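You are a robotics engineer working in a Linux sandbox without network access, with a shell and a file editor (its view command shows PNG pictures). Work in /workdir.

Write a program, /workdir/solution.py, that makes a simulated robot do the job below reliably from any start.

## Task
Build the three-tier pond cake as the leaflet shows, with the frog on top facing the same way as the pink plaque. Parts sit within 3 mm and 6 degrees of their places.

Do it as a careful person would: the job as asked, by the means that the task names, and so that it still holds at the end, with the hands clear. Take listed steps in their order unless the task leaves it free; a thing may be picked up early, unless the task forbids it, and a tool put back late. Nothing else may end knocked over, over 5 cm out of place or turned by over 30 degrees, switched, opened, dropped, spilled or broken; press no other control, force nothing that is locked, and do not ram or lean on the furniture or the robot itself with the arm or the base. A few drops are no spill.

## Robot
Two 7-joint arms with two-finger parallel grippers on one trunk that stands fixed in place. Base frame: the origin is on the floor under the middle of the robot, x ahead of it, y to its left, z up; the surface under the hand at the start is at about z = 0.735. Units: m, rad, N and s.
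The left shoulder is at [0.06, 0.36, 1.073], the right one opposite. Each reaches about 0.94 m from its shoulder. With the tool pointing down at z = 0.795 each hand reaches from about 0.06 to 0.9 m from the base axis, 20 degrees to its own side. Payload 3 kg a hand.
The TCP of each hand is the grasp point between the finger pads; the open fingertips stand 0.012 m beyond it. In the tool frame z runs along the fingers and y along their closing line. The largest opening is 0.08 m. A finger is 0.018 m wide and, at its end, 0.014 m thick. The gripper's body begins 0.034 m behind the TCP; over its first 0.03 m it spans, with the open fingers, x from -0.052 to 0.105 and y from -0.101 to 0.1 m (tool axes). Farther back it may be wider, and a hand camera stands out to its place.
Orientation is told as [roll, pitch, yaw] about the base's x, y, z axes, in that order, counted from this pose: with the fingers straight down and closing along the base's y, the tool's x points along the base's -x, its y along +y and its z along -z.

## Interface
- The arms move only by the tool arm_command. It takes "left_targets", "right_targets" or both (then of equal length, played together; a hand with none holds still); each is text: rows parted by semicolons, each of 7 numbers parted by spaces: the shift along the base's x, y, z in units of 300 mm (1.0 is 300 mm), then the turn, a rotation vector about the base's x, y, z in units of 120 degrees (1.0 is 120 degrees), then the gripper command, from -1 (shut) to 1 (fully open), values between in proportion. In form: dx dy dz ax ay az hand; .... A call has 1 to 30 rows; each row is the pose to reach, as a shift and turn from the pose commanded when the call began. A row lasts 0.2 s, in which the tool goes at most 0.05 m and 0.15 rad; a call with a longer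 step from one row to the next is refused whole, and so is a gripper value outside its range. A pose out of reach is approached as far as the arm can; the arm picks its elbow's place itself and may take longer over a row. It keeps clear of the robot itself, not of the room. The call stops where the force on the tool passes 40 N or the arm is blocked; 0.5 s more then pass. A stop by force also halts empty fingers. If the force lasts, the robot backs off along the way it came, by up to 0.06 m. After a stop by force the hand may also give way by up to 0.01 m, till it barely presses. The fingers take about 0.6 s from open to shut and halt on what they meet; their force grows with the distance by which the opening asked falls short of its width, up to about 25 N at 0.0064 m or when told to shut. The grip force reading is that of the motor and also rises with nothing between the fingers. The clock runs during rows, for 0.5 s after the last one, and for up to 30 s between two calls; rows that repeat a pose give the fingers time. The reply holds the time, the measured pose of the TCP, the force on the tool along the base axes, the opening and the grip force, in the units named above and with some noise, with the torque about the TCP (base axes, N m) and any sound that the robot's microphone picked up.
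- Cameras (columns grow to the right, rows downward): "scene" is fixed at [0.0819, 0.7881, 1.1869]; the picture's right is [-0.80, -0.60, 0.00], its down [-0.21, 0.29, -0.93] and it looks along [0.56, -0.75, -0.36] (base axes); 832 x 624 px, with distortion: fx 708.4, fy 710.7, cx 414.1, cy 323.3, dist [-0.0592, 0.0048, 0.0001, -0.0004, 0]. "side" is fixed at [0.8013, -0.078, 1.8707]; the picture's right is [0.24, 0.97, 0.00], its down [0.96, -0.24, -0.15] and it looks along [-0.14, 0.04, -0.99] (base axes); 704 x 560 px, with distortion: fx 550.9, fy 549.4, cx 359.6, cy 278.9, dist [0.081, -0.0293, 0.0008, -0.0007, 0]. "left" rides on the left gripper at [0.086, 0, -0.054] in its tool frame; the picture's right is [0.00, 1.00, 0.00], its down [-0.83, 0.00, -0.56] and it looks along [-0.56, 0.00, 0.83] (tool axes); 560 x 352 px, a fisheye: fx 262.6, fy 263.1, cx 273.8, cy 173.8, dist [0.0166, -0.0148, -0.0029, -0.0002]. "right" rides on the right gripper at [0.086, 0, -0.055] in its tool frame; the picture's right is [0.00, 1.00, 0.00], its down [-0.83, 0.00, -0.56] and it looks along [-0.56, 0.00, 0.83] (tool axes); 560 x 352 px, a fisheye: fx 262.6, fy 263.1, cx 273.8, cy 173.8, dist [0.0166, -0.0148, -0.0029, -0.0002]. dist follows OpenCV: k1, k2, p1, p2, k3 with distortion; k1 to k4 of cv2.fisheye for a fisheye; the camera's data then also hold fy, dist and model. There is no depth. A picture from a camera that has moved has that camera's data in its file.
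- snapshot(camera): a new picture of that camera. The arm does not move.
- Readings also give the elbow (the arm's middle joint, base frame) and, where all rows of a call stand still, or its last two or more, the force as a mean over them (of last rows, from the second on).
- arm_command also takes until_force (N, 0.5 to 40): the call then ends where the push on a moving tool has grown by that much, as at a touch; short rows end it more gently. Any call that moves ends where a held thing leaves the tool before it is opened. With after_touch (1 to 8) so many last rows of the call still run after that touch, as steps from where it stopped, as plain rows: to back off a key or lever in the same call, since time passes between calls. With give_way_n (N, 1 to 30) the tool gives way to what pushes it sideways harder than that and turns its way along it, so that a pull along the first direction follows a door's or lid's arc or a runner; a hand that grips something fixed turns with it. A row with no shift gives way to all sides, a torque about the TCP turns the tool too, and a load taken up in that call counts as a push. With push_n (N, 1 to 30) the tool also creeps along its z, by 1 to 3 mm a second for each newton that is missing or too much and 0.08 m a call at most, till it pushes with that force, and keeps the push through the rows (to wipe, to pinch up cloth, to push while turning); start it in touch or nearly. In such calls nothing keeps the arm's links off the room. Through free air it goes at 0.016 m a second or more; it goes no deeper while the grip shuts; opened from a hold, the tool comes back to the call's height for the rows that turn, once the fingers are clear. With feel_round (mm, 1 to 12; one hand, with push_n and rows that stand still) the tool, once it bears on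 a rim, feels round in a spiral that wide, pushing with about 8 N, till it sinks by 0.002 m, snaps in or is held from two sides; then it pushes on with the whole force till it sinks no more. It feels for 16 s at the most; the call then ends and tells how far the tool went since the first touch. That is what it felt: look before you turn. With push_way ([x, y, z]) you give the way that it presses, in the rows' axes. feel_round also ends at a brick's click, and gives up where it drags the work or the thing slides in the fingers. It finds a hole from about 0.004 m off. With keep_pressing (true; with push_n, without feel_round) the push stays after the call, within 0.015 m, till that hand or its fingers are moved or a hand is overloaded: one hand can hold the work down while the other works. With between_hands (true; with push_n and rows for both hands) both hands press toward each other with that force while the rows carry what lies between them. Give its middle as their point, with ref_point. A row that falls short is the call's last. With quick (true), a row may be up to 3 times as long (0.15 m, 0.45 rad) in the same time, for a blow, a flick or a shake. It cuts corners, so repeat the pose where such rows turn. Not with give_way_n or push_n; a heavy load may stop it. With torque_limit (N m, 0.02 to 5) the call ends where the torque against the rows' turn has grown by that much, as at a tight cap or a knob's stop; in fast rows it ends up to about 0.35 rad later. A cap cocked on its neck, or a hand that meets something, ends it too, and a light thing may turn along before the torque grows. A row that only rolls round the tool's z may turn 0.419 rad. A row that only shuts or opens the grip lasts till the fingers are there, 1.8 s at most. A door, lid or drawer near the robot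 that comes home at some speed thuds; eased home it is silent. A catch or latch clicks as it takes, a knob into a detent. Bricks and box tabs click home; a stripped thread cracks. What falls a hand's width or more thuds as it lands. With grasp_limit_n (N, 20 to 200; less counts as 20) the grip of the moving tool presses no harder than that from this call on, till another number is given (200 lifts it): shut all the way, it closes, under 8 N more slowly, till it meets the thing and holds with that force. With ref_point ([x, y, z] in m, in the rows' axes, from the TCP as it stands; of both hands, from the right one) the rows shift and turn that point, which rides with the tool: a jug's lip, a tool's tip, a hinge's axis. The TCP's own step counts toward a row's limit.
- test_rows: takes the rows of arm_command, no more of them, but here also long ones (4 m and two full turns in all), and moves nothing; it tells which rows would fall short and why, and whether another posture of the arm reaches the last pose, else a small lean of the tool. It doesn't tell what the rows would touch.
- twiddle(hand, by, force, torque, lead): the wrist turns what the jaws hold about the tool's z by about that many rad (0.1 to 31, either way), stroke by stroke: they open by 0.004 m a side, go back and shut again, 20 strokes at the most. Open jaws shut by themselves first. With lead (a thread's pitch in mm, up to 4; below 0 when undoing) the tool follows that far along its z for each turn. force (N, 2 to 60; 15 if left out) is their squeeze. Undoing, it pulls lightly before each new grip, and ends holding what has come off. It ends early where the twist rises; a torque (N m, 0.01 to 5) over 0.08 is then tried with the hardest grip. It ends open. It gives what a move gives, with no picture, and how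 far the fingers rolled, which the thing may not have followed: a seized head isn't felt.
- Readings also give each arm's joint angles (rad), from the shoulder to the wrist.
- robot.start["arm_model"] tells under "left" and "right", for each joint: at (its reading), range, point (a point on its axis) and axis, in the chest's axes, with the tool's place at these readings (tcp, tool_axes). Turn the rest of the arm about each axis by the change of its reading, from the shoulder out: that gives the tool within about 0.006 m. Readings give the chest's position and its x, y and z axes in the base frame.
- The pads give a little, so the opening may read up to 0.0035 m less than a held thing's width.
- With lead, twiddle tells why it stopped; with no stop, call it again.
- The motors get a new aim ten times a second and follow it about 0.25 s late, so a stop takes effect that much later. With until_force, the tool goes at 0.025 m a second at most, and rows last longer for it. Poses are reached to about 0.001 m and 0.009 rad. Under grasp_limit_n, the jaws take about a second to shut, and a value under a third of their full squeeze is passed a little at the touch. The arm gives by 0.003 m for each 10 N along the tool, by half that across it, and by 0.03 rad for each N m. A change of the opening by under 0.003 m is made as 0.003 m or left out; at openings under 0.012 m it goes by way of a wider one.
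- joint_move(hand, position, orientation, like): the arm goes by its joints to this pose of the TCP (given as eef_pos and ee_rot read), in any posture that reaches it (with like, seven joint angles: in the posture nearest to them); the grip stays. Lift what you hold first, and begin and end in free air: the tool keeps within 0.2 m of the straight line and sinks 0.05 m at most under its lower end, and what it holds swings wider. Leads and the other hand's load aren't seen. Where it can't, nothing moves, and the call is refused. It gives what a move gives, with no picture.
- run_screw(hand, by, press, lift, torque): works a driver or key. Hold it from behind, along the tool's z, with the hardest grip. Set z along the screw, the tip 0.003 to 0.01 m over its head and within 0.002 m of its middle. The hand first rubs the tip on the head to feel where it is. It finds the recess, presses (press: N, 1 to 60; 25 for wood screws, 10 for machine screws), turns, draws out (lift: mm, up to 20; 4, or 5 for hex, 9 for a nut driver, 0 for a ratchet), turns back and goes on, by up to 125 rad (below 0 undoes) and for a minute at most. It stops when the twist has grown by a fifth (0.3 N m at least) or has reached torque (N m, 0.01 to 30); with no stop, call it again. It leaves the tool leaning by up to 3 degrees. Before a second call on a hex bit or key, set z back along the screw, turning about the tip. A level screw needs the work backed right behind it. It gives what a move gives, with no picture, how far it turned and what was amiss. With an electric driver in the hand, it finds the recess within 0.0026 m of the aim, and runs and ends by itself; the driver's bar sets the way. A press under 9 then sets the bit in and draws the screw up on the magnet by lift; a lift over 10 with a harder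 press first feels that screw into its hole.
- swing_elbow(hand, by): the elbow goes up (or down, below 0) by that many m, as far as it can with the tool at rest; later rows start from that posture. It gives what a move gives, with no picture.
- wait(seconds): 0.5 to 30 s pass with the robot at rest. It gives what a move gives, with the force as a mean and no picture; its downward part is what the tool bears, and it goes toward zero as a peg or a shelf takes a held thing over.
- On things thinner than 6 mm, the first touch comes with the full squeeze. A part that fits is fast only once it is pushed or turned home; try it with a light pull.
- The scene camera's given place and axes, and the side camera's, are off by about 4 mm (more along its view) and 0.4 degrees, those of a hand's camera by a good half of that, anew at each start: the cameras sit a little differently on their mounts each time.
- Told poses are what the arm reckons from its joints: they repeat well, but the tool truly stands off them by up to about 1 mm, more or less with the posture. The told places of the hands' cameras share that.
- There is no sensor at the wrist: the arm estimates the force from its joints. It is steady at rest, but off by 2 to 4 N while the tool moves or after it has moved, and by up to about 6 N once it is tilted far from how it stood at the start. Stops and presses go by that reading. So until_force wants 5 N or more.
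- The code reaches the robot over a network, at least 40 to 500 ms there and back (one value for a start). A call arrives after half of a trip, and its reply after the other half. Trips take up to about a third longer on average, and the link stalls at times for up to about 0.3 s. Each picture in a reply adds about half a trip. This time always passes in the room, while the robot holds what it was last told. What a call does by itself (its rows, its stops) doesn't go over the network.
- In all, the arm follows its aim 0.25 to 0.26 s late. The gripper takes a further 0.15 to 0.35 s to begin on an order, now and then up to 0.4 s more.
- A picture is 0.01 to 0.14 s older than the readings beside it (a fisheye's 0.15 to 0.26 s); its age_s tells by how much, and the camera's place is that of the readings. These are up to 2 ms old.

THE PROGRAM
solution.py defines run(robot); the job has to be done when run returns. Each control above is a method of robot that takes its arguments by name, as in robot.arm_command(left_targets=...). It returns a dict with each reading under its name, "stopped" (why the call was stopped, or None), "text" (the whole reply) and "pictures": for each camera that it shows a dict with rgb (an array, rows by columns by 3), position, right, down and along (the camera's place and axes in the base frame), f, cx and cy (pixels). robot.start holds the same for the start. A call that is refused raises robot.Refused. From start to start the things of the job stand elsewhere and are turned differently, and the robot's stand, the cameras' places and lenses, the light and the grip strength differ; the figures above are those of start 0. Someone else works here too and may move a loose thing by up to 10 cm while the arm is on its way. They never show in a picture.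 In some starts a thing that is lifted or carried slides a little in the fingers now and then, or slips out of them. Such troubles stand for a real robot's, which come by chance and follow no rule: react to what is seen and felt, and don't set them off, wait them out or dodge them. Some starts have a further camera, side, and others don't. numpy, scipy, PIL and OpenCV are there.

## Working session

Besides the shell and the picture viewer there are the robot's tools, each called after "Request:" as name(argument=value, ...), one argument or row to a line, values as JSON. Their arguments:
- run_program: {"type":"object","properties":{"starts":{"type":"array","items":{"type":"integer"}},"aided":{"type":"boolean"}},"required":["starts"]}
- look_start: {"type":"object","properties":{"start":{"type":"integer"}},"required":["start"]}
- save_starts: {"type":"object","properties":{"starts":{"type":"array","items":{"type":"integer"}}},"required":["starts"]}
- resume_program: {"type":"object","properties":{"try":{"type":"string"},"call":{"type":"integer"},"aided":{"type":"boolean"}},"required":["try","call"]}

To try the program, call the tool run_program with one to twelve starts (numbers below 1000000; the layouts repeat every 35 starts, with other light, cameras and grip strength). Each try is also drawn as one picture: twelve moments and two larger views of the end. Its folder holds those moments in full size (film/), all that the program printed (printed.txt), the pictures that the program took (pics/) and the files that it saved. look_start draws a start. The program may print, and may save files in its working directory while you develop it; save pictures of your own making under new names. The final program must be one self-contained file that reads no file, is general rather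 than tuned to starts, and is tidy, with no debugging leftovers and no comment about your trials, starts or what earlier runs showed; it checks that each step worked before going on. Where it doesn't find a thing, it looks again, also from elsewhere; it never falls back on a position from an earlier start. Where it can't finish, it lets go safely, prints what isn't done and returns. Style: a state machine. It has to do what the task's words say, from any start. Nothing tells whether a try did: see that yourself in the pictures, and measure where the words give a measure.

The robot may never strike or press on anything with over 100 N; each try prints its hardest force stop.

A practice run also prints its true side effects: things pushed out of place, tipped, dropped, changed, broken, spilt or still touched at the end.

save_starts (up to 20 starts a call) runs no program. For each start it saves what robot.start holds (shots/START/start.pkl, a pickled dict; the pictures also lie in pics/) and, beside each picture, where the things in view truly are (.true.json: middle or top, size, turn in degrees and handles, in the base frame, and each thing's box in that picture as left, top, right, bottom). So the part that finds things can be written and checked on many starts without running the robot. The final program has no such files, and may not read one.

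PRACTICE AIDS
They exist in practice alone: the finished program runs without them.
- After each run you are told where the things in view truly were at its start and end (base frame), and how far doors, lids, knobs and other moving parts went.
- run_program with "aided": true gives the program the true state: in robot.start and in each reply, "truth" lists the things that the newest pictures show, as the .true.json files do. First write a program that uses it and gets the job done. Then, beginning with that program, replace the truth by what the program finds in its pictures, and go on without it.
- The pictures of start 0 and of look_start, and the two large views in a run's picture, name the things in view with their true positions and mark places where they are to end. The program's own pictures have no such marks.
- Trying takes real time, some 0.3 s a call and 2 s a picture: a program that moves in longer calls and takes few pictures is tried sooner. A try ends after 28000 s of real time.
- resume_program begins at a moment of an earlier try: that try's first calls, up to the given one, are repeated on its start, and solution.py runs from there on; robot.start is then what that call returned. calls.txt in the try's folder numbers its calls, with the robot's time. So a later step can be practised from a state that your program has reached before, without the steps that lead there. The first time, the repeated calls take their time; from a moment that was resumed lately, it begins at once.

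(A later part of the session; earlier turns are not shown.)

```bash
cd /workdir; cat src/a_base.py src/b_view.py src/c_shape.py
```

```text
"""Builds the three-tier pond cake of the leaflet with two arms and their hand cameras."""
import itertools
from collections import namedtuple
from dataclasses import dataclass, replace
from functools import cached_property, lru_cache

import cv2
import numpy as np
from scipy import ndimage
from scipy.linalg import expm
from scipy.optimize import linear_sum_assignment
from scipy.spatial.transform import Rotation

MM = 0.001
DEG = np.pi / 180
UP = np.array([0.0, 0.0, 1.0])
TABLE_Z = 0.735
HANDS = ("left", "right")


class Trouble(Exception):
    """A step did not work out."""


class NoWay(Trouble):
    """An arm has no free way to its goal."""


# ---------------------------------------------------------------- geometry

def unit(v):
    return v / (np.linalg.norm(v, axis=-1, keepdims=True) + 1e-12)


def dot(a, b):
    return (a * b).sum(-1)


def turn(vector):
    return Rotation.from_rotvec(vector).as_matrix()


def euler(order, *angles):
    """Rotations about the turning axes, in this order, for arrays of angles."""
    angles = np.stack(np.broadcast_arrays(*angles), -1)
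    return Rotation.from_euler(order, angles.reshape(-1, len(order))).as_matrix().reshape(angles.shape[:-1] + (3, 3))


def heading(angle):
    """The level unit vector(s) at this angle from the base's x."""
    return np.stack([np.cos(angle), np.sin(angle), np.zeros_like(angle)], -1)


def wrap(angle):
    return (angle + np.pi) % (2 * np.pi) - np.pi


def frame(position=(0, 0, 0), rotation=np.eye(3)):
    """A pose, or an array of them, as 4 x 4 matrices."""
    f = np.zeros(np.broadcast_shapes(np.shape(position)[:-1], rotation.shape[:-2]) + (4, 4))
    f[..., :3, :3], f[..., :3, 3], f[..., 3, 3] = rotation, position, 1
    return f


def standing(x, y, z, yaw=0.0):
    return frame((x, y, z), turn(UP * yaw))


def apply(f, points):
    """The points (n x 3) of a frame, or of each of an array of frames, in the frame's parent."""
    return points @ np.swapaxes(f[..., :3, :3], -1, -2) + f[..., None, :3, 3]


def shifted(f, shift):
    return frame(f[..., :3, 3] + shift, f[..., :3, :3])


def at_height(f, z):
    return shifted(f, UP * (z - f[2, 3]))


def bearing_of(direction):
    return np.arctan2(direction[1], direction[0])


def yaw_of(f):
    return bearing_of(f[:3, 0])


def tilt_of(tool):
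    return np.arctan2(-tool[2, 0], -tool[2, 2])


def gap(a, b):
    """The level distance between two points."""
    return float(np.hypot(a[0] - b[0], a[1] - b[1]))


def grid(*axes):
    return np.stack(np.meshgrid(*axes, indexing="ij"), -1)


def tool_axes(yaw, tilt, roll=0.0):
    """The tool's axes. At yaw 0 the camera is on the robot's side; a positive tilt lowers it."""
    return euler("ZYX", yaw, np.negative(tilt), roll) @ np.diag([-1.0, 1.0, -1.0])


# ---------------------------------------------------------------- pictures

# Hue from, hue to (degrees), least and greatest saturation.
COLOURS = {
    "teal": (155, 200, 0.22, 1.0),
    "white": (0, 360, 0.0, 0.33),
    "yellow": (42, 66, 0.55, 1.0),
    "pink": (310, 360, 0.18, 1.0),
    "green": (75, 150, 0.25, 1.0),
    "brown": (3, 30, 0.45, 1.0),
}
SHARP = 0.6


class View:
    """A picture of an arm's camera, with that camera's pose and lens."""

    def __init__(self, picture, arm):
        self.hand, self.tool, self.opening = arm.hand, arm.tool, arm.opening
        self.pose = arm.tool @ arm.camera
        self.rgb = np.asarray(picture["rgb"], np.uint8)
        self.focal = np.array([picture["f"], picture["fy"]])
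        self.centre = np.array([picture["cx"], picture["cy"]])
        self.bend = np.r_[picture["dist"][3::-1], 1]

    @property
    def eye(self):
        return self.pose[:3, 3]

    def project(self, points):
        c = (points - self.eye) @ self.pose[:3, :3]
        r = np.hypot(c[..., 0], c[..., 1]) + 1e-12
        angle = np.minimum(np.arctan2(r, c[..., 2]), 1.35)
        return c[..., :2] * (angle * np.polyval(self.bend, angle ** 2) / r)[..., None] * self.focal + self.centre

    @staticmethod
    def sample(image, pixels):
        """The image's values at these pixels (any shape of array), 0 outside it."""
        flat = np.asarray(pixels, np.float32).reshape(-1, 2)
        padded = np.zeros((-(-len(flat) // 1024) * 1024 + 1024, 2), np.float32)
        padded[:len(flat)] = flat
        values = cv2.remap(image, padded.reshape(-1, 1024, 2), None, cv2.INTER_LINEAR)
        return values.reshape((-1,) + image.shape[2:])[:len(flat)].reshape(pixels.shape[:-1] + image.shape[2:])

    @cached_property
    def valid(self):
        """1 where the picture shows the room and not the lens's rim or the own hand."""
        height, width = self.rgb.shape[:2]
        mask = np.zeros((height, width), np.uint8)
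        mask[2:-2, 2:-2] = 1
        off = (grid(np.arange(width), np.arange(height)) - self.centre) / self.focal
        mask[np.linalg.norm(off, axis=-1).T > 1.04] = 0
        for corners in hand_outline(self.opening):
            self.fill(mask, apply(self.tool, corners), 0)
        return mask.astype(np.float32)

    def fill(self, mask, points, value):
        cv2.fillConvexPoly(mask, cv2.convexHull(np.round(self.project(points)).astype(np.int32)), value)

    @property
    @lru_cache(12)
    def tensor(self):
        """The structure tensor of the picture, in units of what counts as a faint edge."""
        image = cv2.GaussianBlur(np.sqrt(self.rgb.astype(np.float32) + 16), (0, 0), 0.6)
        gx, gy = cv2.Scharr(image, -1, 1, 0) / 32, cv2.Scharr(image, -1, 0, 1) / 32
        tensor = np.dstack([dot(gx, gx) - dot(gy, gy), 2 * dot(gx, gy), dot(gx, gx) + dot(gy, gy)])
        lit = (self.valid > 0) & (self.rgb.min(2) < 250)
        return tensor * self.valid[..., None] / (4 * np.percentile(tensor[..., 2][lit], 40) + 0.012)

    @property
    @lru_cache(12)
    def ridges(self):
        """The crest of each edge as a vector at twice the angle of its normal; all clear edges are equally strong."""
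        doubled, strength = unit(self.tensor[..., :2]), np.sqrt(self.tensor[..., 2])
        across = 1.3 * heading(np.arctan2(doubled[..., 1], doubled[..., 0]) / 2)[..., :2]
        pixels = np.dstack(np.indices(strength.shape, np.float32)[::-1])
        beside = sum(cv2.remap(strength, pixels + side * across, None, cv2.INTER_LINEAR) for side in (1, -1)) / 2
        return 2 * doubled * np.clip((strength - beside) / (0.25 * strength + 0.5), 0, 1)[..., None]

    @lru_cache(24)
    def grain(self, blur):
        """The ridges, blurred by so many pixels."""
        return cv2.GaussianBlur(self.ridges, (0, 0), blur) * float(np.sqrt(blur / SHARP))

    @cached_property
    def busy(self):
        """How strongly edges of several directions meet round each pixel."""
        spread = cv2.GaussianBlur(self.tensor / (self.tensor[..., 2:] + 3), (0, 0), 4)
        return spread[..., 2] - np.hypot(spread[..., 0], spread[..., 1])

    @cached_property
    def colours(self):
        """A mask for each colour, with the picture's commonest pale tint taken for grey."""
        image = cv2.GaussianBlur(self.rgb.astype(np.float32) / 255, (0, 0), 0.7)
        lit = (image.min(2) > 0.15) & (image.max(2) < 0.96) & (self.valid > 0)
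        tints = np.log(image[lit][:, ::2] / image[lit][:, 1:2])
        counts, reds, blues = np.histogram2d(*tints.T, 40, [[-0.2, 0.3], [-0.3, 0.2]])
        red, blue = np.unravel_index(ndimage.gaussian_filter(counts, 1.5).argmax(), counts.shape)
        image /= np.exp([reds[red:red + 2].mean(), 0, blues[blue:blue + 2].mean()])
        hue, saturation, value = cv2.split(cv2.cvtColor(image, cv2.COLOR_RGB2HSV))
        return {name: (hue >= first) & (hue <= last) & (saturation >= least) & (saturation <= most) & (value > 0.06)
                for name, (first, last, least, most) in COLOURS.items()}

    def colour(self, name):
        return self.colours[name] * self.valid

    def shows(self, points):
        return self.sample(self.valid, self.project(points)) > 0.9


def hand_outline(opening):
    """Point sets, in the tool's frame, whose hulls cover the hand in its own camera's picture."""
    half = opening / 2 / MM
    sets = [grid([-22, 23], [y, y + 26], [-34, -50]) for y in range(-104, 104, 26)]
    for side in (1, -1):
        y = side * half
        pad = grid([-10, 11], [y - side, y + side * 16], [13.5, -6]).reshape(-1, 3)
        root = grid([-13, 13], [y + side * 10, y + side * 28], [-20, -40]).reshape(-1, 3)
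        sets += [pad, np.r_[grid([-10, 11], [y + side * 8, y + side * 17], [-4]).reshape(-1, 3), root]]
    return [s.reshape(-1, 3) * MM for s in sets]


# ---------------------------------------------------------------- shapes

# A solid is the unit ball, cylinder or cube under a linear map. Its sizes are given in millimetres.
Solid = namedtuple("Solid", "form map weight")
ROUND = {"egg": (1, 1, 1), "drum": (1, 1, 0), "disc": (1, 1, 0), "block": (0, 0, 0)}
Outline = namedtuple("Outline", "points tangents weights")


def solid(form, middle, half, axes=np.eye(3), weight=1.0):
    return Solid(form, frame(np.multiply(middle, MM), axes * np.multiply(half, MM)), weight)


def drum(radius, low, high, at=(0, 0), weight=1.0):
    return solid("drum", (*at, (low + high) / 2), (radius, radius, (high - low) / 2), weight=weight)


def block(x, y, z, weight=1.0):
    """A block from its ranges along the axes."""
    return solid("block", np.mean([x, y, z], 1), np.ptp([x, y, z], axis=1) / 2, weight=weight)


def disc(radius, height, at=(0, 0), weight=1.0):
    """A round mark on a level face."""
    return solid("disc", (*at, height), (radius, radius, 0.01), weight=weight)


def ring_of(count, radius, first=0.0):
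    return radius * heading(first + np.arange(count) * 2 * np.pi / count)[:, :2]


def circle(count):
    angles = np.arange(count) * 2 * np.pi / count
    return heading(angles), heading(angles + np.pi / 2) * 2 * np.pi / count


def stroke(middle, direction, count):
    steps = (np.arange(count) + 0.5) * 2 / count - 1
    return middle + steps[:, None] * direction, np.tile(direction * 2 / count, (count, 1))


class Shape:
    """A union of solids, and the lines that it shows in a picture."""

    def __init__(self, solids):
        self.solids = solids
        self.maps = np.array([s.map for s in solids])
        self.half = np.linalg.norm(self.maps[:, :3, :3], axis=1)
        self.unmaps = np.linalg.inv(self.maps)
        self.round = np.array([ROUND[s.form] for s in solids])[:, None]
        self.core = np.array([1 - 0.2 * MM / half if s.form != "disc" else np.full(3, 1e-3)
                              for s, half in zip(solids, self.half)])[:, None]
        self.rough_outlines = {}

    def hides(self, eye, points):
        """Which of the points lie behind the shape or in it, seen from the eye."""
        start = apply(self.unmaps, eye[None]) / self.core
        way = apply(self.unmaps, points) / self.core - start + 1e-9
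        a, b, c = (dot(u * self.round, v) for u, v in ((way, way), (start, way), (start, start)))
        a = a + 1e-9
        square = b * b - a * (c - 1)
        root = np.sqrt(np.maximum(square, 0))
        enter = np.maximum((-b - root) / a, ((-np.sign(way) - start) / way).max(-1))
        leave = np.minimum((-b + root) / a, ((np.sign(way) - start) / way).min(-1))
        return ((square > 0) & (enter < np.minimum(leave, 1)) & (leave > 0)).any(0)

    @staticmethod
    def _lines(form, half, eye):
        """Points and tangents on the lines of a unit solid."""
        def count(size):
            return int(np.clip(size / (2.5 * MM), 2, 14 + size / (12 * MM)))

        points, tangents = circle(3 * count(half[0] + half[1]) + 4)
        if form == "egg":
            basis = np.linalg.svd(eye[None])[2][1:] * np.sqrt(max(1 - 1 / (eye @ eye), 0))
            return [(eye / (eye @ eye) + points[:, :2] @ basis, tangents[:, :2] @ basis)]
        if form == "disc":
            return [(points, tangents)]
        if form == "block":
            axes = np.eye(3)
            return [stroke(u * axes[k - 1] + v * axes[k - 2], axes[k], count(2 * half[k]))
                    for k in range(3) for u in (-1, 1) for v in (-1, 1)]
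        toward, spread = np.arctan2(eye[1], eye[0]), np.arccos(1 / max(np.hypot(eye[0], eye[1]), 1))
        return ([(points + end * UP, tangents) for end in (-1, 1)]
                + [stroke(heading(toward + side * spread), UP, count(2 * half[2])) for side in (-1, 1) if spread])

    def outline(self, eye):
        """The lines that an eye at this place in the shape's frame sees."""
        parts = [(apply(s.map, points), tangents @ s.map[:3, :3].T, np.full(len(points), s.weight))
                 for s, half, there in zip(self.solids, self.half, apply(self.unmaps, eye[None])[:, 0]) if s.weight
                 for points, tangents in self._lines(s.form, half, there)]
        points, tangents, weights = (np.concatenate(column) for column in zip(*parts))
        seen = ~self.hides(eye, points)
        return Outline(points[seen], tangents[seen], weights[seen])

    def rough_outline(self, eye):
        """The outline for an eye in about that direction."""
        key = tuple(np.round(unit(eye) * 5).astype(int))
        if key not in self.rough_outlines:
            self.rough_outlines[key] = self.outline(unit(np.array(key, float)) * 0.25)
        return self.rough_outlines[key]

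    def surface(self, spacing):
        """Points that cover the surface."""
        points = []
        for s, half in zip(self.solids, self.half):
            ticks = [np.linspace(-1, 1, int(2 * size / spacing) + 2 + is_round)
                     for size, is_round in zip(half, ROUND[s.form])]
            faces = [grid(*ticks[:k], [-1.0, 1.0], *ticks[k + 1:]).reshape(-1, 3) for k in range(3)]
            cube, is_round = np.unique(np.concatenate(faces), axis=0), np.array(ROUND[s.form], bool)
            if is_round.any():
                cube[:, is_round] = unit(cube[:, is_round]) * abs(cube[:, is_round]).max(1, keepdims=True)
            points.append(apply(s.map, cube))
        return np.concatenate(points)

    @cached_property
    def skin(self):
        return self.surface(2 * MM)

    @cached_property
    def hull(self):
        """Fewer points on the surface."""
        points = self.surface(6 * MM)
        return points[np.unique(np.round(points / (5 * MM)), axis=0, return_index=True)[1]]

    @cached_property
    def ball(self):
        """The middle and the radius of a ball round the shape."""
        middle = (self.hull.min(0) + self.hull.max(0)) / 2
        return middle, np.linalg.norm(self.hull - middle, axis=1).max() + 3 * MM
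```

```bash
cd /workdir; cat src/d_fit.py src/e_parts.py
```

```text
# ---------------------------------------------------------------- fitting shapes to pictures

def slide(direction, spread):
    """A freedom of a fit: a shift of about this spread."""
    freedom = np.zeros((4, 4))
    freedom[:3, 3] = np.multiply(direction, spread)
    return freedom


def pivot(axis, point, spread):
    """A freedom of a fit: a turn of about this spread."""
    freedom = np.zeros((4, 4))
    freedom[:3, :3] = np.cross(np.eye(3), np.multiply(axis, spread))
    freedom[:3, 3] = -freedom[:3, :3] @ point
    return freedom


def slides(spreads, axes=np.eye(3)):
    return [slide(axis, spread) for axis, spread in zip(axes.T, spreads)]


def pivots(spreads, point, axes=np.eye(3)):
    return [pivot(axis, point, spread) for axis, spread in zip(axes.T, spreads)]


def motion(freedoms, amounts):
    return expm(np.tensordot(amounts, freedoms, 1))


class Trace:
    """The lines of a shape at a pose as they lie in one view. From close by, all margins in pixels are wider."""

    def __init__(self, view, shape, pose, cover=(), rough=False):
        eye = (view.eye - pose[:3, 3]) @ pose[:3, :3]
        outline = shape.rough_outline(eye) if rough else shape.outline(eye)
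        self.view, self.points = view, apply(pose, outline.points)
        self.pixels = view.project(self.points)
        self.zoom = np.clip(round(0.33 / np.linalg.norm(eye - shape.ball[0])) / 2, 1, 3)
        tangents = (view.project(self.points + 0.1 * outline.tangents @ pose[:3, :3].T) - self.pixels) * 10
        self.normals = unit(tangents[:, ::-1] * (1, -1))
        self.whole = np.linalg.norm(tangents, axis=1) * outline.weights
        self.lengths = self.whole * (view.sample(view.valid, self.pixels) > 0.9)
        for other in cover:
            self.lengths = self.lengths * ~other.hides(view.eye, self.points)
        self.doubled = np.c_[self.normals[:, 0] ** 2 - self.normals[:, 1] ** 2, 2 * self.normals.prod(1)]

    def moves(self, shifts):
        """The pixels by which each point moves with each of these shifts of the shape."""
        rates = (self.view.project(self.points + np.eye(3)[:, None] * MM) - self.pixels) / MM
        return (shifts.astype(np.float32) @ rates.reshape(3, -1).astype(np.float32)).reshape(len(shifts), -1, 2)

    def agreement(self, blur, shifts=np.zeros((1, 3))):
        """The length of line that the picture bears out, for each of these shifts."""
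        found = self.view.sample(self.view.grain(blur * self.zoom), self.pixels.astype(np.float32) + self.moves(shifts))
        return found.reshape(len(shifts), -1) @ (self.doubled * self.lengths[:, None]).ravel().astype(np.float32)

    def misses(self, reach):
        """How far across each line the picture's nearest edge lies, and how much that counts."""
        reach = reach * self.zoom
        steps = np.arange(-2.5 * reach - 0.5, 2.5 * reach + 1, 0.5)
        across = self.pixels[:, None] + steps[:, None] * self.normals[:, None]
        strength = np.sqrt(np.maximum(dot(self.view.sample(self.view.tensor, across)[..., :2], self.doubled[:, None]), 0))
        before, here, after = strength[:, :-2], strength[:, 1:-1], strength[:, 2:]
        miss = steps[1:-1] + 0.25 * (before - after) / np.minimum(before + after - 2 * here, -1e-9)
        trust = ((here >= before) & (here > after)) * here ** 2 / (here ** 2 + 1) * np.exp(-0.5 * (miss / reach) ** 2)
        best = np.arange(len(trust)), trust.argmax(1)
        return np.clip(miss[best], steps[0], steps[-1]), trust[best] * self.lengths / (3 * self.zoom ** 2)

    def rates(self, freedoms):
        """How many pixels each line moves across itself with each freedom."""
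        moved = self.view.project(self.points + 0.01 * apply(np.array(freedoms), self.points))
        return dot(moved - self.pixels, self.normals).T * 100


def solve(rows, amounts):
    """The next amounts of a fit's freedoms, from (rates, misses, weights) of its traces."""
    rates, misses, weights = (np.concatenate(column) for column in zip(*rows))
    normal = rates.T @ (rates * weights[:, None]) + np.eye(len(amounts))
    return amounts + np.linalg.solve(normal, rates.T @ (weights * misses) - amounts)


def refine(views, shape, pose, freedoms, cover=(), reaches=(2.5, 2, 1.5, 1.2, 1)):
    """The pose near the given one at which the shape's lines lie best on the pictures' edges."""
    amounts = np.zeros(len(freedoms))
    for reach in reaches:
        traces = [Trace(view, shape, motion(freedoms, amounts) @ pose, cover) for view in views]
        amounts = solve([(t.rates(freedoms), *t.misses(reach)) for t in traces], amounts)
    return motion(freedoms, amounts) @ pose


Match = namedtuple("Match", "pose quality shown")


def judge(views, shape, pose, cover=(), blur=SHARP):
    """The share of the shape's lines that the pictures bear out, in their worst direction, and the share in sight."""
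    traces = [Trace(view, shape, pose, cover) for view in views]
    borne = np.concatenate([dot(t.view.sample(t.view.grain(blur * t.zoom), t.pixels), t.doubled) for t in traces])
    directions = heading(np.arange(8) * np.pi / 8)[:, :2]
    weights = np.concatenate([t.lengths[:, None] * (t.normals @ directions.T) ** 2 for t in traces])
    return Match(pose, (borne @ weights / (weights.sum(0) + 1)).min(),
                 max(t.lengths.sum() / (t.whole.sum() + 1e-6) for t in traces))


def search(views, shape, poses, shifts, blur, rough=True):
    """Each pose moved by its best shift, with how well it fits there; the best come first."""
    found = []
    for pose in poses:
        traces = [Trace(view, shape, pose, rough=rough) for view in views]
        total = sum(t.agreement(blur, shifts) for t in traces) / (sum(t.lengths.sum() for t in traces) + 1e-6)
        found.append((total.max(), shifted(pose, shifts[total.argmax()])))
    return sorted(found, key=lambda item: -item[0])


def square(half, step, axes=np.eye(3)[:2]):
    ticks = np.arange(-round(half / step), round(half / step) + 1) * step
    return grid(ticks, ticks).reshape(-1, 2) @ axes


def calibrate(views, shape, pose):
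    """Finds how a hand's camera sits on its mount, with the pose of a shape that it has seen from several sides."""
    loose = slides([0.005] * 2) + [pivot(UP, pose[:3, 3], 2 * DEG)]
    play = slides([0.002, 0.002, 0.003]) + pivots([0.3 * DEG] * 3, np.zeros(3))
    amounts, nearby, told = np.zeros(9), square(0.01, 0.001), [view.pose for view in views]
    for reach in (None, None, 3, 2, 1.5, 1.2, 1, 0):
        found, mount, rows = motion(loose, amounts[:3]) @ pose, motion(play, amounts[3:]), []
        for view, camera in zip(views, told):
            view.pose = camera @ mount
            trace = Trace(view, shape, found)
            rates = trace.rates(loose + [-view.pose @ freedom @ np.linalg.inv(view.pose) for freedom in play])
            if reach:
                rows.append((rates, *trace.misses(reach)))
            else:
                best = trace.agreement(1.2, nearby).argmax()
                rows.append((rates, dot(trace.moves(nearby[[best]])[0], trace.normals), trace.lengths / 30))
        amounts = solve(rows, amounts)
    return found, mount


# ---------------------------------------------------------------- the parts (in millimetres, z from the foot, x to the front)

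def sleeves(places, height, outer, inner, weights=(1, 0.5)):
    return [mark for at in places for mark in (disc(outer, height, at, weights[0]), disc(inner, height - 1, at, weights[1]))]


def egg_pair(x, y, z, half):
    return [solid("egg", (x, side * y, z), half) for side in (1, -1)]


def lily_shape(scale):
    petals = [solid("egg", (*(radius * scale * heading(angle))[:2], 25.3 + height * scale),
                    (8.8 * scale, 3.4 * scale, 1.1), euler("ZY", angle, -rise * DEG))
              for count, first, radius, height, rise in ((10, 0, 10.9, 3.5, 31), (8, 0, 8.1, 6, 54), (6, 17, 4.4, 7.4, 72))
              for angle in (first + np.arange(count) * 360 / count) * DEG]
    base = 12.7 * scale
    return Shape([drum(2.2, 0, 16), drum(base - 2.2, 16, 18, weight=0), disc(base - 2.2, 16, weight=0.5),
                  drum(base, 17.8, 25.2, weight=0.7), solid("egg", (0, 0, 31.7), np.array([3.2, 3.2, 2.3]) * scale)] + petals)


def outer_holes(*angles):
    return 88 * heading(np.array(angles) * DEG)[:, :2]


PILLAR_HOLES = ring_of(4, 42.5, 45 * DEG)
TIER_HOLES = ring_of(4, 42)
RACK_HOLES = grid([-64, 0, 64], [-96, -32, 32, 96]).reshape(-1, 2)
PILLAR_RACK_HOLES = grid([-105], [480, 536, 592, 648]).reshape(-1, 2)
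RACK_HEIGHT = 21
LEAFLET_LEAN = euler("Y", 30 * DEG)


@dataclass(eq=False)
class Kind:
    """A kind of thing. The lengths are in metres."""
    name: str
    shape: Shape
    least: float             # the quality of a fit from which it counts as seen
    colour: str = ""
    width: float = 0.0       # of its body, where it is gripped
    body: tuple = (0, 0)     # from where to where along its axis it is that wide
    grip: float = 0.0        # the TCP's place on its axis
    pin: float = 0.0         # how far it sinks into its seat
    repeat: float = 0.0      # the turn about its axis after which it looks the same; 0 where it is round
    keyed: bool = False      # whether its turn matters at its seat
    topples: bool = True
    sight: float = 0.36      # the distance up to which a picture tells how it lies
    fringe: float = 0.0      # how far soft tips stand out from its body

    @property
    def footprint(self):
        """The radius that it takes up on the table, however it rests."""
        return self.shape.ball[1] if self.topples else np.hypot(*self.shape.hull[:, :2].T).max()


CAKE = Kind("large cake", Shape(
    [drum(126, 0, 8, weight=0.3), drum(108.9, 8, 69.6, weight=0.3), drum(104, 8, 70.5, weight=0)]
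    + sleeves(PILLAR_HOLES, 71.7, 8.1, 4.8)
    + sleeves(outer_holes(0, 50, -50, 100, -100, 148, -148, 180), 71.7, 5.6, 2.4)), 0.55, "teal", sight=0.45)
RACKS = Kind("racks", Shape(
    [block((-86, 86), (-118, 118), (0, 20)), block((-123, -87), (459, 669), (0, 20))]
    + [block((x - 11, x + 11), (y - 11, y + 11), (0, 2), 0.2) for x, y in ((-97, 0), (97, 0), (-134, 564), (-76, 564))]
    + [disc(3.1, 20.1, at) for at in RACK_HOLES] + [disc(5.2, 20.1, at) for at in PILLAR_RACK_HOLES]), 0.5)
LEAFLET = Kind("leaflet", Shape(
    [solid("block", LEAFLET_LEAN @ (0, 0, 149) + (0, 0, 2.8), (0.3, 210, 149), LEAFLET_LEAN)]), 0.8)

PILLAR = Kind("pillar", Shape(
    [drum(4.2, 0, 16), drum(10.3, 16, 18, weight=0.6), drum(9.2, 18, 57.8, weight=0.6), drum(10, 57.8, 59.1, weight=0),
     disc(10.3, 57.8, weight=0.5), disc(10.4, 60.6), disc(5.6, 60.6, weight=0.4), disc(4.2, 59.3)]),
    0.5, "white", 0.020, (0.016, 0.061), 0.045, 0.016)
BULRUSH = Kind("bulrush", Shape(
    [drum(2.2, 0, 16, weight=0.5), drum(5.8, 16, 16.9), drum(1.7, 16.9, 47), drum(6.3, 47, 73.4),
     drum(2.9, 42.8, 77.5, weight=0.5)]),
    0.5, "brown", 0.013, (0.043, 0.077), 0.062, 0.015)
PINK_LILY = Kind("pink lily", lily_shape(1), 0.38, "pink", 0.027, (0.016, 0.039), 0.035, 0.016, 180 * DEG,
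                 sight=0.21, fringe=0.0055)
YELLOW_LILY = replace(PINK_LILY, name="yellow lily", colour="yellow")
WHITE_LILY = Kind("white lily", lily_shape(0.8), 0.27, "white", 0.022, (0.016, 0.037), 0.035, 0.016, 180 * DEG,
                  sight=0.19, fringe=0.0043)
MIDDLE_TIER = Kind("middle tier", Shape(
    [drum(66.6, 10.5, 14, weight=0.3), drum(58.8, 14, 54.5, weight=0.5), drum(11, 54.5, 89.2), drum(3.8, 89.2, 104.6)]
    + [drum(4.2, 0, 10.5, at, 0) for at in PILLAR_HOLES] + sleeves(TIER_HOLES, 56.3, 5.2, 2.4, (0.2, 2))),
    0.4, "white", 0.022, (0.055, 0.089), 0.080, 0.010, 90 * DEG, keyed=True, topples=False)
SMALL_TIER = Kind("small tier", Shape(
    [drum(27.8, 0, 2.2, weight=0.15), drum(25.6, 2.2, 34.3), drum(24, 34.3, 35.5, weight=0), drum(3.8, 35.5, 48.2),
     disc(2.6, 50.4, weight=0.5)]),
    0.42, "pink", 0.055, (0, 0.036), 0.025, 0.015)
LILY_PAD = Kind("lily pad", Shape(
    [drum(24, 0, 2.3, weight=0), disc(25.4, 0, weight=0.5), disc(26.1, 14.6, weight=0.7), disc(24, 14.7, weight=0.7),
     disc(23.7, 2.5, weight=0.5), disc(4.4, 3.1), disc(4.4, 0)]),
    0.55, "green", 0.053, (0, 0.015), 0.015, 0.015)
FROG = Kind("frog", Shape(
    [solid("egg", (-0.3, 0, 10.8), (13.2, 14.1, 12.4)), solid("egg", (3.5, 0, 26.4), (11.6, 13.2, 7.6)),
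     solid("egg", (11.3, 0, 11), (1.4, 8.4, 8.3))]
    + egg_pair(-1.6, 13.5, 7, (9.3, 4.4, 6.9)) + egg_pair(13.4, 11.1, 1.9, (4.4, 3.3, 2.8))
    + egg_pair(4.3, 7.4, 34.8, [4.7] * 3) + egg_pair(6.2, 7.4, 35.2, [3.9] * 3) + egg_pair(8.8, 7.4, 35.1, [1.8] * 3)),
    0.38, "green", 0.031, (0, 0.039), 0.030, 0.012, 360 * DEG, keyed=True)
PARTS = (MIDDLE_TIER, SMALL_TIER, LILY_PAD, FROG, BULRUSH, PINK_LILY, YELLOW_LILY, PILLAR, WHITE_LILY)

# The level tops on which a part may come to lie: their radius and height.
TOPS = {CAKE: (104, 70), MIDDLE_TIER: (55, 54.5), SMALL_TIER: (24, 35.5), LILY_PAD: (23, 2.5)}

# The leaflet: the step, the part, what it is set on, its places on the cake and the height of its foot.
STEPS = (
    (2, PILLAR, CAKE, PILLAR_HOLES, 56),
    (3, BULRUSH, CAKE, outer_holes(148, 180, -148), 57),
    (4, PINK_LILY, CAKE, outer_holes(0, 100, -100), 56),
    (4, YELLOW_LILY, CAKE, outer_holes(50, -50), 56),
    (5, MIDDLE_TIER, CAKE, [(0, 0)], 106.5),
    (6, WHITE_LILY, MIDDLE_TIER, TIER_HOLES, 146.5),
    (7, SMALL_TIER, MIDDLE_TIER, [(0, 0)], 196.5),
    (8, LILY_PAD, SMALL_TIER, [(0, 0)], 232.5),
    (9, FROG, LILY_PAD, [(0, 0)], 235.5),
)


@dataclass(eq=False)
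class Thing:
    kind: Kind
    pose: np.ndarray
    set_downs: int = 0       # how often it has been put back on the table

    @property
    def middle(self):
        """The middle of its body."""
        return self.pose[:3, 3] + self.pose[:3, 2] * np.mean(self.kind.body)

    @property
    def upright(self):
        return self.pose[2, 2] > 0.98

    @property
    def lying(self):
        """Whether its axis is so far off the vertical that the jaws must close square to it."""
        return abs(self.pose[2, 2]) <= 0.98

    @property
    def propped(self):
        """Whether it leans on something."""
        return 0.06 < abs(self.pose[2, 2]) < 0.998

    @property
    def upside_down(self):
        return self.pose[2, 2] < -0.7

    def hides(self, eye, points):
        """Which of the points lie behind it, seen from the eye."""
        local = apply(np.linalg.inv(self.pose), np.vstack([eye, points]))
        eye, points = local[0], local[1:]
        middle, radius = self.kind.shape.ball
        hidden = np.linalg.norm(np.cross(unit(points - eye), middle - eye), axis=1) < radius
        if hidden.any():
            hidden[hidden] = self.kind.shape.hides(eye, points[hidden])
        return hidden


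@dataclass(eq=False)
class Seat:
    """A place on the cake, and the part that has been seen to sit there."""
    step: int
    kind: Kind
    carrier: Kind
    place: np.ndarray
    part: Thing = None
```

```bash
cd /workdir; cat src/g_world.py
```

```text
# ---------------------------------------------------------------- what stands where

CELL = 2 * MM
MAP_CORNER, MAP_SIZE = np.array([0.1, -0.8]), (560, 800)

# The table's top and the furniture round it, as seen from the racks, which are screwed to the table.
TABLE_X, TABLE_Y = (-0.235, 0.335), (-0.28, 0.77)
WALL_HEIGHT, SHELF_HEIGHT, TROLLEY_HEIGHT = 3.0, 0.29, 0.1
SEATED_SHIFT, SEATED_TURN = 2.8 * MM, 4 * DEG


class Terrain:
    """How high things stand over each spot."""

    def __init__(self, heights, things=()):
        self.spread = {0: heights.copy()}
        for thing in things:
            points = apply(thing.pose, thing.kind.shape.skin)
            np.maximum.at(self.spread[0], self._cells(points), points[:, 2].astype(np.float32))

    @staticmethod
    def _cells(points):
        return tuple(np.clip(((points[..., k] - MAP_CORNER[k]) / CELL).astype(int), 0, MAP_SIZE[k] - 1) for k in (0, 1))

    def with_things(self, things):
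        return Terrain(self.spread[0], things)

    def top(self, points, radius=CELL):
        """The greatest height within the radius of each point."""
        steps = int(np.ceil(radius / CELL))
        if steps not in self.spread:
            squares = int(np.ceil(steps * 0.41))
            wider = cv2.dilate(self.spread[0], None, iterations=squares)
            self.spread[steps] = cv2.dilate(wider, cv2.getStructuringElement(cv2.MORPH_CROSS, (3, 3)),
                                            iterations=steps - squares)
        return self.spread[steps][self._cells(points)]

    def under(self, points, radius, height):
        """For each set of points, whether all within the radius lies at least this far under them."""
        return (points[..., 2] - self.top(points, radius) > height).all(-1)

    @cached_property
    def low(self):
        """The terrain without the wall."""
        return Terrain(np.where(self.spread[0] < WALL_HEIGHT, self.spread[0], np.float32(TABLE_Z)))


def map_points(stride=1):
    x, y = ((np.arange(0, size, stride) + 0.5) * CELL + corner for size, corner in zip(MAP_SIZE, MAP_CORNER))
    return grid(x, y, [TABLE_Z])[:, :, 0]


def peaks(heat, points, apart, least):
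    """The points at the heat's peaks, the highest first."""
    heat = heat.copy()
    while heat.max() > least:
        point = points.reshape(-1, 3)[heat.argmax()]
        heat[np.linalg.norm(points[..., :2] - point[:2], axis=-1) < apart] = 0
        yield point


def resting_freedoms(thing, spread=3 * MM):
    """How a thing at rest may differ from its pose."""
    if thing.propped:
        return slides([spread] * 3) + pivots([4 * DEG] * 3, thing.middle)
    turns = [pivot(axis, thing.middle, 8 * DEG) for axis in (UP, thing.pose[:3, 2])[:1 + thing.lying]]
    return slides([spread, spread, 0.02 * MM]) + turns


def spins(kind, step):
    """Turns of a part about its axis, to either side, that cover all its looks."""
    count = max(round(kind.repeat / step), 1)
    return (np.arange(count) - count // 2) * kind.repeat / count


def resting_poses(kind, point, leans=None):
    """For each lean of a part (if none are given: on a level surface), its poses with its middle over this point."""
    middle = np.mean(kind.body)
    rims = [(0, 0)] + [(kind.width / 2, end) for end in kind.body] + [(kind.footprint, kind.pin)] * (not kind.topples)
    for lean in leans or ((0, 90, 180) if kind.topples else (0,)):
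        height = max(radius * np.sin(lean * DEG) + (middle - z) * np.cos(lean * DEG) for radius, z in rims)
        yaws = np.arange(0, 360, 15) if lean % 180 else [0]
        turns = spins(kind, (15 if len(yaws) == 1 else 45 if kind.keyed else 90) * DEG)
        axes = [euler("ZYZ", yaw * DEG, lean * DEG, spin) for yaw in yaws for spin in turns]
        yield [frame(point + UP * height - a[:, 2] * middle, a) for a in axes]


def propped_poses(views, kind, point):
    """The likeliest poses near this point for a part that leans on something."""
    leans = [lean for lean in range(15, 180 if kind.topples else 120, 15) if lean != 90]
    poses, reach = [pose for way in resting_poses(kind, point, leans) for pose in way], 0.012 + 0.8 * kind.footprint
    for _, pose in search(views, kind.shape, poses, square(reach, reach / 14), 3.0)[:10]:
        for step, blur in ((5, 2.0), (2, 1.2)):
            middle, ticks = Thing(kind, pose).middle, np.arange(-3, 4) * step * reach / 150
            tipped = [frame(middle, turn(tip)) @ frame(-middle) @ pose for tip in square(2 * step * DEG, step * DEG, pose[:3, :2].T)]
            pose = search(views, kind.shape, tipped, grid(ticks, ticks, ticks).reshape(-1, 3), blur)[0][1]
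        yield pose


def at_rest(part):
    """The part as it comes to rest on the table when it is let go just over it."""
    poses = [pose for way in resting_poses(part.kind, np.r_[part.middle[:2], TABLE_Z]) for pose in way]
    return Thing(part.kind, max(poses, key=lambda pose: (pose[:3, :3] * part.pose[:3, :3]).sum(0) @ (1, 1, 50)))


def alike(part, other, shift, angle):
    """Whether two poses of a part agree as far as gripping and seating it goes."""
    columns = [0, 2] if part.kind.keyed else [2]
    return (np.linalg.norm(part.middle - other.middle) < shift
            and (part.pose[:3, columns] * other.pose[:3, columns]).sum(0).min() > np.cos(angle))


def best_spin(views, kind, pose, shifts):
    """The pose turned about its own axis, and shifted, to where it fits best."""
    for turns in [spins(kind, 5 * DEG), np.arange(-4, 5) * DEG] if kind.keyed else [spins(kind, 9 * DEG)]:
        pose = search(views, kind.shape, [pose @ standing(0, 0, 0, spin) for spin in turns], shifts, 1.0, not kind.keyed)[0][1]
    return pose


def in_sight(view, points, cover):
    seen = view.shows(points)
    for thing in cover:
        seen &= ~thing.hides(view.eye, points)
    return seen


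def colour_share(view, part, cover):
    """How much of what the view shows of a part has its colour; where it is dazzlingly bright, that can't be told."""
    points = apply(part.pose, part.kind.shape.hull)
    pixels = view.project(points[in_sight(view, points, cover)])
    found = view.sample(view.colour(part.kind.colour), pixels)
    return found.sum() / (np.maximum(found, view.sample(view.rgb, pixels).max(1) < 250).sum() + 1e-6)


def find_fixture(views, kind, around, yaws, reach):
    """A large thing whose foot is within this reach of a point; None where the views don't show it."""
    poses = [standing(*(around + shift)[:2], TABLE_Z, yaw) for shift in square(reach, 0.05) for yaw in yaws]
    matches = []
    for _, pose in search(views, kind.shape, poses, square(0.025, 0.004), 2.0, rough=False)[:3]:
        pose = refine(views, kind.shape, pose, resting_freedoms(Thing(kind, pose), 0.005), reaches=(5, 4, 3, 2, 1.5, 1))
        matches.append(judge(views, kind.shape, pose, blur=2.0))
    best = max(matches, key=lambda match: match.quality)
    return Thing(kind, best.pose) if best.quality > kind.least / 2 else None


def find_cake(views):
    """The large cake, as far as views from afar tell how it stands."""
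    points = map_points(4) + UP * 0.07
    teal = sum(view.sample(view.colour(CAKE.colour), view.project(points)) for view in views)
    teal = ndimage.uniform_filter(teal, 19)
    return find_fixture(views, CAKE, points.reshape(-1, 3)[teal.argmax()], np.arange(0, 360, 15) * DEG, 0)


def turn_cake(views, pose):
    """The cake's pose by the pattern of its holes, which tells where its front with the plaque is."""
    def fits(yaw):
        return [search([view], CAKE.shape, [standing(*pose[:3, 3], yaw)], square(0.014, 0.002), 1.5, rough=False)[0]
                for view in views]

    best = max((fits(yaw) for yaw in np.arange(0, 360, 4) * DEG), key=lambda found: sum(score for score, _ in found))
    return np.median([found for _, found in best], 0)


def find_in_hand(view, part, firm, cover):
    """Where a held part is: as it was taken (sure in the firm direction), else slid, else slid and swung in the jaws."""
    kind, tcp, axes = part.kind, view.tool[:3, 3], view.tool[:3, :3]
    stiff = pivots([0.3 * DEG, 0.6 * DEG, 0.3 * DEG], tcp, axes) + [pivot(part.pose[:3, 2], part.middle, 4 * DEG)]
    snug = slides([0.7 * MM, 0.7 * MM, 0.1 * MM], np.c_[np.cross(axes[:, 1], firm), axes[:, 1], firm]) + stiff
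    slid = slides([3 * MM, 0.7 * MM, 3 * MM], axes) + stiff
    best = None
    for leans, reach, freedoms in (([0], 0, snug), ([0], 0.018, slid), (range(-24, 25, 4), 0.012, slid + [pivot(axes[:, 1], tcp, 4 * DEG)])):
        poses = [motion([pivot(axes[:, 1], tcp, DEG)], [lean]) @ part.pose for lean in leans]
        pose = search([view], kind.shape, poses, square(reach, 1 * MM, axes.T[::2]), 1.2, rough=False)[0][1]
        if kind.keyed:
            turned = [pose @ standing(0, 0, 0, spin) for spin in np.arange(-10, 11) * DEG]
            pose = search([view], kind.shape, turned, square(0, 1), 1.0, rough=False)[0][1]
        match = judge([view], kind.shape, refine([view], kind.shape, pose, freedoms, cover), cover)
        best = match if not best or match.quality > 1.15 * best.quality + 0.05 else best
    return best


class World:
    """What the pictures have shown so far."""

    def __init__(self, cake, racks, leaflet):
        self.cake, self.racks, self.leaflet = cake, racks, leaflet
        self.parts = []
        self.seats = [Seat(step, kind, carrier, standing(x * MM, y * MM, foot * MM))
                      for step, kind, carrier, places, foot in STEPS for x, y in places]
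        self._furnish()

    def _furnish(self):
        x, y = self.on_table(map_points())
        self.furniture = Terrain(np.float32(TABLE_Z + np.select(
            [y < TABLE_Y[0], x > TABLE_X[1], y > TABLE_Y[1] + 0.03], [WALL_HEIGHT, SHELF_HEIGHT, TROLLEY_HEIGHT])))

    def refit_fixtures(self, views):
        for thing in (self.racks, self.leaflet):
            thing.pose = refine(views, thing.kind.shape, thing.pose, resting_freedoms(thing), [self.cake], (4, 3, 2, 1.5, 1))
        self._furnish()

    def on_table(self, points):
        return np.moveaxis(apply(np.linalg.inv(self.racks.pose), points)[..., :2], -1, 0)

    def over_table(self, points, margin):
        x, y = self.on_table(points)
        return (x > TABLE_X[0] + margin) & (x < TABLE_X[1] - margin) & (y > TABLE_Y[0] + margin) & (y < TABLE_Y[1] - margin)

    def raster(self, rows, columns):
        """Points on the floor all over the table in front of the leaflet, in a winding order."""
        x, y = ((np.arange(count) + 0.5) / count * (last - first) + first
                for count, (first, last) in ((rows, (TABLE_X[0], TABLE_X[1] - 0.05)), (columns, TABLE_Y)))
        points = apply(self.racks.pose, grid(y, x, [0])[:, :, 0][..., [1, 0, 2]])
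        points[1::2] = points[1::2, ::-1]
        points[..., 2] = self.floor().top(points)
        return points.reshape(-1, 3)[self.terrain().top(points).ravel() < points[..., 2].ravel() + 0.07]

    def things(self, but=()):
        return [thing for thing in [self.cake, self.racks, self.leaflet] + self.parts if thing not in but]

    def terrain(self, but=()):
        return self.furniture.with_things(self.things(but))

    def terrain_unseen(self, but=()):
        """The terrain if the missing parts may stand anywhere."""
        tallest = max((kind.shape.hull[:, 2].max() + 6 * MM for kind in PARTS if self.missing(kind)), default=0)
        floor = self.floor() if self.parts else self.furniture
        return Terrain(np.maximum(self.terrain(but).spread[0], floor.spread[0] + np.float32(tallest)))

    def tiers(self):
        """The things with a level top on which a part may have come to lie, from the bottom up."""
        waiting = [part for part in self.loose(MIDDLE_TIER) if part.upright]
        return [self.cake] + waiting + [part for part in self.seated() if part.kind in TOPS]

    def floor(self):
        """The surfaces on which a loose part may rest."""
        return self.furniture.with_things([self.racks] + self.tiers())

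    def seated(self):
        return [seat.part for seat in self.seats if seat.part]

    def loose(self, kind):
        return [part for part in self.parts if part.kind is kind and part not in self.seated()]

    def missing(self, kind):
        return sum(seat.kind is kind for seat in self.seats) - sum(part.kind is kind for part in self.parts)

    def seat_pose(self, seat):
        return (self.racks if seat.carrier is RACKS else self.cake).pose @ seat.place

    def rim(self, seat):
        """The height at which a part's foot meets its seat."""
        return self.seat_pose(seat)[2, 3] + seat.kind.pin

    def in_seat(self, seat, pose):
        """The right pose in a seat that is nearest to the given one."""
        right = self.seat_pose(seat)
        spin = yaw_of(np.linalg.inv(right) @ pose)
        return right @ standing(0, 0, 0, round(spin / seat.kind.repeat) * seat.kind.repeat if seat.kind.keyed else spin)

    def carrier(self, seat):
        return next((thing for thing in [self.cake, self.racks] + self.seated() if thing.kind is seat.carrier), None)

    def open_seats(self):
        """The seats of the first step that isn't done, once all parts that sit right have been counted in."""
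        for seat in self.seats:
            for part in self.loose(seat.kind) if self.carrier(seat) else ():
                right = Thing(seat.kind, self.in_seat(seat, part.pose))
                if not seat.part and alike(part, right, SEATED_SHIFT, SEATED_TURN):
                    seat.part, part.pose = part, right.pose
        empty = [seat for seat in self.seats if not seat.part]
        return [seat for seat in empty if seat.step == empty[0].step]

    def forget(self, part):
        self.parts.remove(part)
        for seat in self.seats:
            if seat.part is part:
                seat.part = None

    def shows(self, view, thing):
        """Whether the view would show enough of the thing to tell if it is there."""
        return judge([view], thing.kind.shape, thing.pose, self.things(but=[thing])).shown > 0.3

    def lacks(self, view, thing):
        """Whether the view should clearly show the thing at its known place, and doesn't."""
        kind, cover = thing.kind, self.things(but=[thing])
        if np.linalg.norm(view.eye - thing.middle) > kind.sight or judge([view], kind.shape, thing.pose, cover).shown < 0.4:
            return False
        pose = search([view], kind.shape, [thing.pose], square(3 * MM, 1 * MM), 1.2, rough=False)[0][1]
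        return judge([view], kind.shape, pose, cover, blur=1.2).quality < 0.4 * kind.least

    def confirm(self, view, part, reach):
        """Where the view shows a part that should be within this reach of its known pose."""
        kind, cover = part.kind, self.things(but=[part])
        turned = [part.pose @ standing(0, 0, 0, spin) for spin in spins(kind, 15 * DEG)]
        pose = search([view], kind.shape, turned, square(reach, 1 * MM), 1.2)[0][1]
        pose = best_spin([view], kind, pose, square(1.5 * MM, 0.75 * MM))
        return judge([view], kind.shape, refine([view], kind.shape, pose, resting_freedoms(Thing(kind, pose)), cover), cover)

    def find_again(self, view, part):
        """Where the view shows a part that may have rolled or toppled since it was last seen."""
        same = self.confirm(view, part, 6 * MM)
        other = self.identify([view], part.kind, np.r_[part.middle[:2], self.floor().top(part.middle)], but=[part])
        return other if other.quality > same.quality * 1.15 else same

    def move_carrier(self, carrier, pose):
        """Moves the racks, or the cake with all that sits on it, so that this carrier has the pose."""
        change = pose @ np.linalg.inv(carrier.pose)
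        for thing in [carrier] if carrier is self.racks else [self.cake] + self.seated():
            thing.pose = at_height(change @ thing.pose, thing.pose[2, 3])

    def refit(self, view, carrier):
        """Moves a seat's carrier to where the view shows it; False if it isn't there."""
        shape, cover = carrier.kind.shape, self.things(but=[carrier])
        if judge([view], shape, carrier.pose, cover).shown < 0.15:
            return True
        freedoms = slides([1 * MM, 1 * MM, 0.2 * MM]) + [pivot(UP, carrier.middle, 0.3 * DEG)]
        starts = carrier.pose, search([view], shape, [carrier.pose], square(5 * MM, 1 * MM), 1.2, rough=False)[0][1]
        near, far = (judge([view], shape, refine([view], shape, pose, freedoms, cover), cover) for pose in starts)
        match = far if far.quality > near.quality + 0.1 else near
        if match.quality < carrier.kind.least / 2:
            return False
        self.move_carrier(carrier, match.pose)
        return True

    def find_cake_again(self, views):
        """Moves the cake to where the views show it, with all that sits on it; False if it isn't near its old place."""
        old, shifts = self.cake.pose, square(4 * MM, 1 * MM)
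        poses = [shifted(old, shift) for shift in square(0.1, 0.05)]
        middle = search(views, CAKE.shape, poses, square(0.025, 0.003), 2.0, rough=False)[0][1][:3, 3]

        def fit(yaw):
            self.move_carrier(self.cake, standing(*middle, yaw))
            total = sum(Trace(view, thing.kind.shape, thing.pose, rough=thing is not self.cake).agreement(1.2, shifts)
                        for view in views for thing in [self.cake] + self.seated())
            return total.max(), shifted(self.cake.pose, shifts[total.argmax()])

        self.move_carrier(self.cake, max(map(fit, yaw_of(old) + np.arange(-44, 45) * DEG), key=lambda item: item[0])[1])
        if all(self.refit(view, self.cake) for view in views):
            return True
        self.move_carrier(self.cake, old)
        return False

    def _unexplained(self, view):
        """A mask of the pixels that show no known thing, but for the bare tops of the racks and the tiers."""
        mask = view.valid.copy()
        for tier in self.tiers():
            radius, height = TOPS[tier.kind]
            view.fill(mask, apply(tier.pose, tier.kind.shape.hull), 0)
            view.fill(mask, apply(tier.pose, (circle(36)[0] * radius + UP * height) * MM), 1)
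        for thing in [self.racks] + self.tiers():
            for pixel in Trace(view, thing.kind.shape, thing.pose).pixels:
                cv2.circle(mask, np.round(pixel).astype(int), 4, 0, -1)
        for thing in self.things(but=[self.racks] + self.tiers()):
            view.fill(mask, apply(thing.pose, thing.kind.shape.hull), 0)
        return mask * view.valid

    def spots(self, views, kind):
        """The places on the floor where the views show something new of a part's colour, the likeliest first."""
        points = map_points(2)
        points[..., 2] = self.floor().top(points)
        usable = self.over_table(points, 0.005) & (points[..., 2] < TABLE_Z + 0.24)
        lifted = points[usable] + UP * (0.025 if kind.topples and kind is not BULRUSH else 0.8 * kind.grip)
        total, weights = 0, 0.1
        for view in views:
            free, pixels = self._unexplained(view), view.project(lifted)
            cue = view.colour(kind.colour) * (3 * view.busy if kind.colour == "white" else 1)
            weight = view.sample(free, pixels) * (0.25 / np.linalg.norm(lifted - view.eye, axis=-1)) ** 4
            total, weights = total + weight * view.sample(cue, pixels), weights + weight
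        heat = np.zeros(usable.shape)
        heat[usable] = total / weights
        heat = ndimage.gaussian_filter(heat, max(kind.width, 0.02) / (8 * CELL)) * usable
        return list(itertools.islice(peaks(heat, points, max(0.025, 0.6 * kind.width), 0.06), 25))

    def clear_views(self, views, spot, distance, height=0.03):
        """The views that show the room up to this height over a spot from within this distance, the nearest first."""
        room = spot + grid([-0.012, 0, 0.012], [-0.012, 0, 0.012], [0.015, height]).reshape(-1, 3)
        near = sorted(views, key=lambda view: np.linalg.norm(view.eye - spot))
        return [view for view in near if np.linalg.norm(view.eye - spot - UP * 0.02) < distance
                and in_sight(view, room, [self.cake, self.leaflet] + self.parts).mean() > 0.8]

    def taken(self, spot):
        return any(gap(part.middle, spot) < part.kind.width / 2 + 0.004 and abs(part.middle[2] - spot[2]) < 0.06
                   for part in self.parts if part not in self.tiers())

    def free_holes(self, kind):
        return [hole for hole in self.rack_seats(kind) if not self.taken(self.seat_pose(hole)[:3, 3])]

    def rack_seats(self, kind):
        """The racks' holes that take this kind of part."""
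        places = PILLAR_RACK_HOLES if kind is PILLAR else RACK_HOLES if kind.body[0] >= kind.pin and kind.topples else ()
        return [Seat(0, kind, RACKS, standing(x * MM, y * MM, RACK_HEIGHT * MM - kind.pin)) for x, y in places]

    def identify(self, views, kind, spot, but=(), propped=False):
        """The best match for a part of this kind near a spot: in a hole, on a level surface or, if asked for, propped."""
        floor, cover, shape = self.floor(), self.things(but), kind.shape
        seats = self.rack_seats(kind) + [seat for seat in self.seats if seat.kind is kind and not seat.part]
        in_holes = [pose for pose in map(self.seat_pose, seats) if gap(pose[:3, 3], spot) < 0.04]
        poses, reach = list(in_holes), 0.012 + kind.width / 4 + 0.02 * (not kind.topples)
        shifts = square(reach, max(np.linalg.norm(views[0].eye - spot) / 120, reach / 16))
        for z in {TABLE_Z, round(float(spot[2]), 3)}:
            for way in resting_poses(kind, np.r_[spot[:2], z]):
                poses += [pose for _, pose in search(views, shape, way, shifts, 1.2)[:2 + len(way) // 20]]
            poses += propped_poses(views, kind, np.r_[spot[:2], z]) if propped else ()
        best = Match(None, 0, 0)
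        for index, pose in enumerate(poses):
            pose = best_spin(views, kind, pose, square(2 * MM, 1 * MM))
            part = Thing(kind, refine(views, shape, pose, resting_freedoms(Thing(kind, pose)), cover))
            match = judge(views, shape, part.pose, cover)
            in_hole = index < len(in_holes) and gap(part.pose[:3, 3], in_holes[index][:3, 3]) < 4 * MM
            likely = 1.1 if in_hole else np.interp(part.pose[2, 2], (-1, 0, 1), (0.75, 0.92, 1)) - 0.1 * part.propped
            match = match._replace(quality=match.quality * likely)
            if (match.shown > 0.4 and match.quality > best.quality and (in_hole or rests_on(floor, part))
                    and colour_share(views[0], part, cover) > 0.4
                    and not any(overlap(part, other) for other in self.parts if other not in but)):
                best = match
        return best


def rests_on(floor, part):
    """Whether the part neither floats over the floor nor is sunk in it."""
    points = apply(part.pose, part.kind.shape.hull)
    over = points[:, 2] - floor.top(points)
    return over.min() < 5 * MM and np.mean(over < -4 * MM) < 0.15


def overlap(part, other):
    """Whether the part's middle lies in the other's body."""
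    x, y, z = apply(np.linalg.inv(other.pose), part.middle[None])[0]
    low, high = other.kind.body
    return np.hypot(x, y) < other.kind.width / 2 + part.kind.width / 4 and low - 6 * MM < z < high + 3 * MM
```

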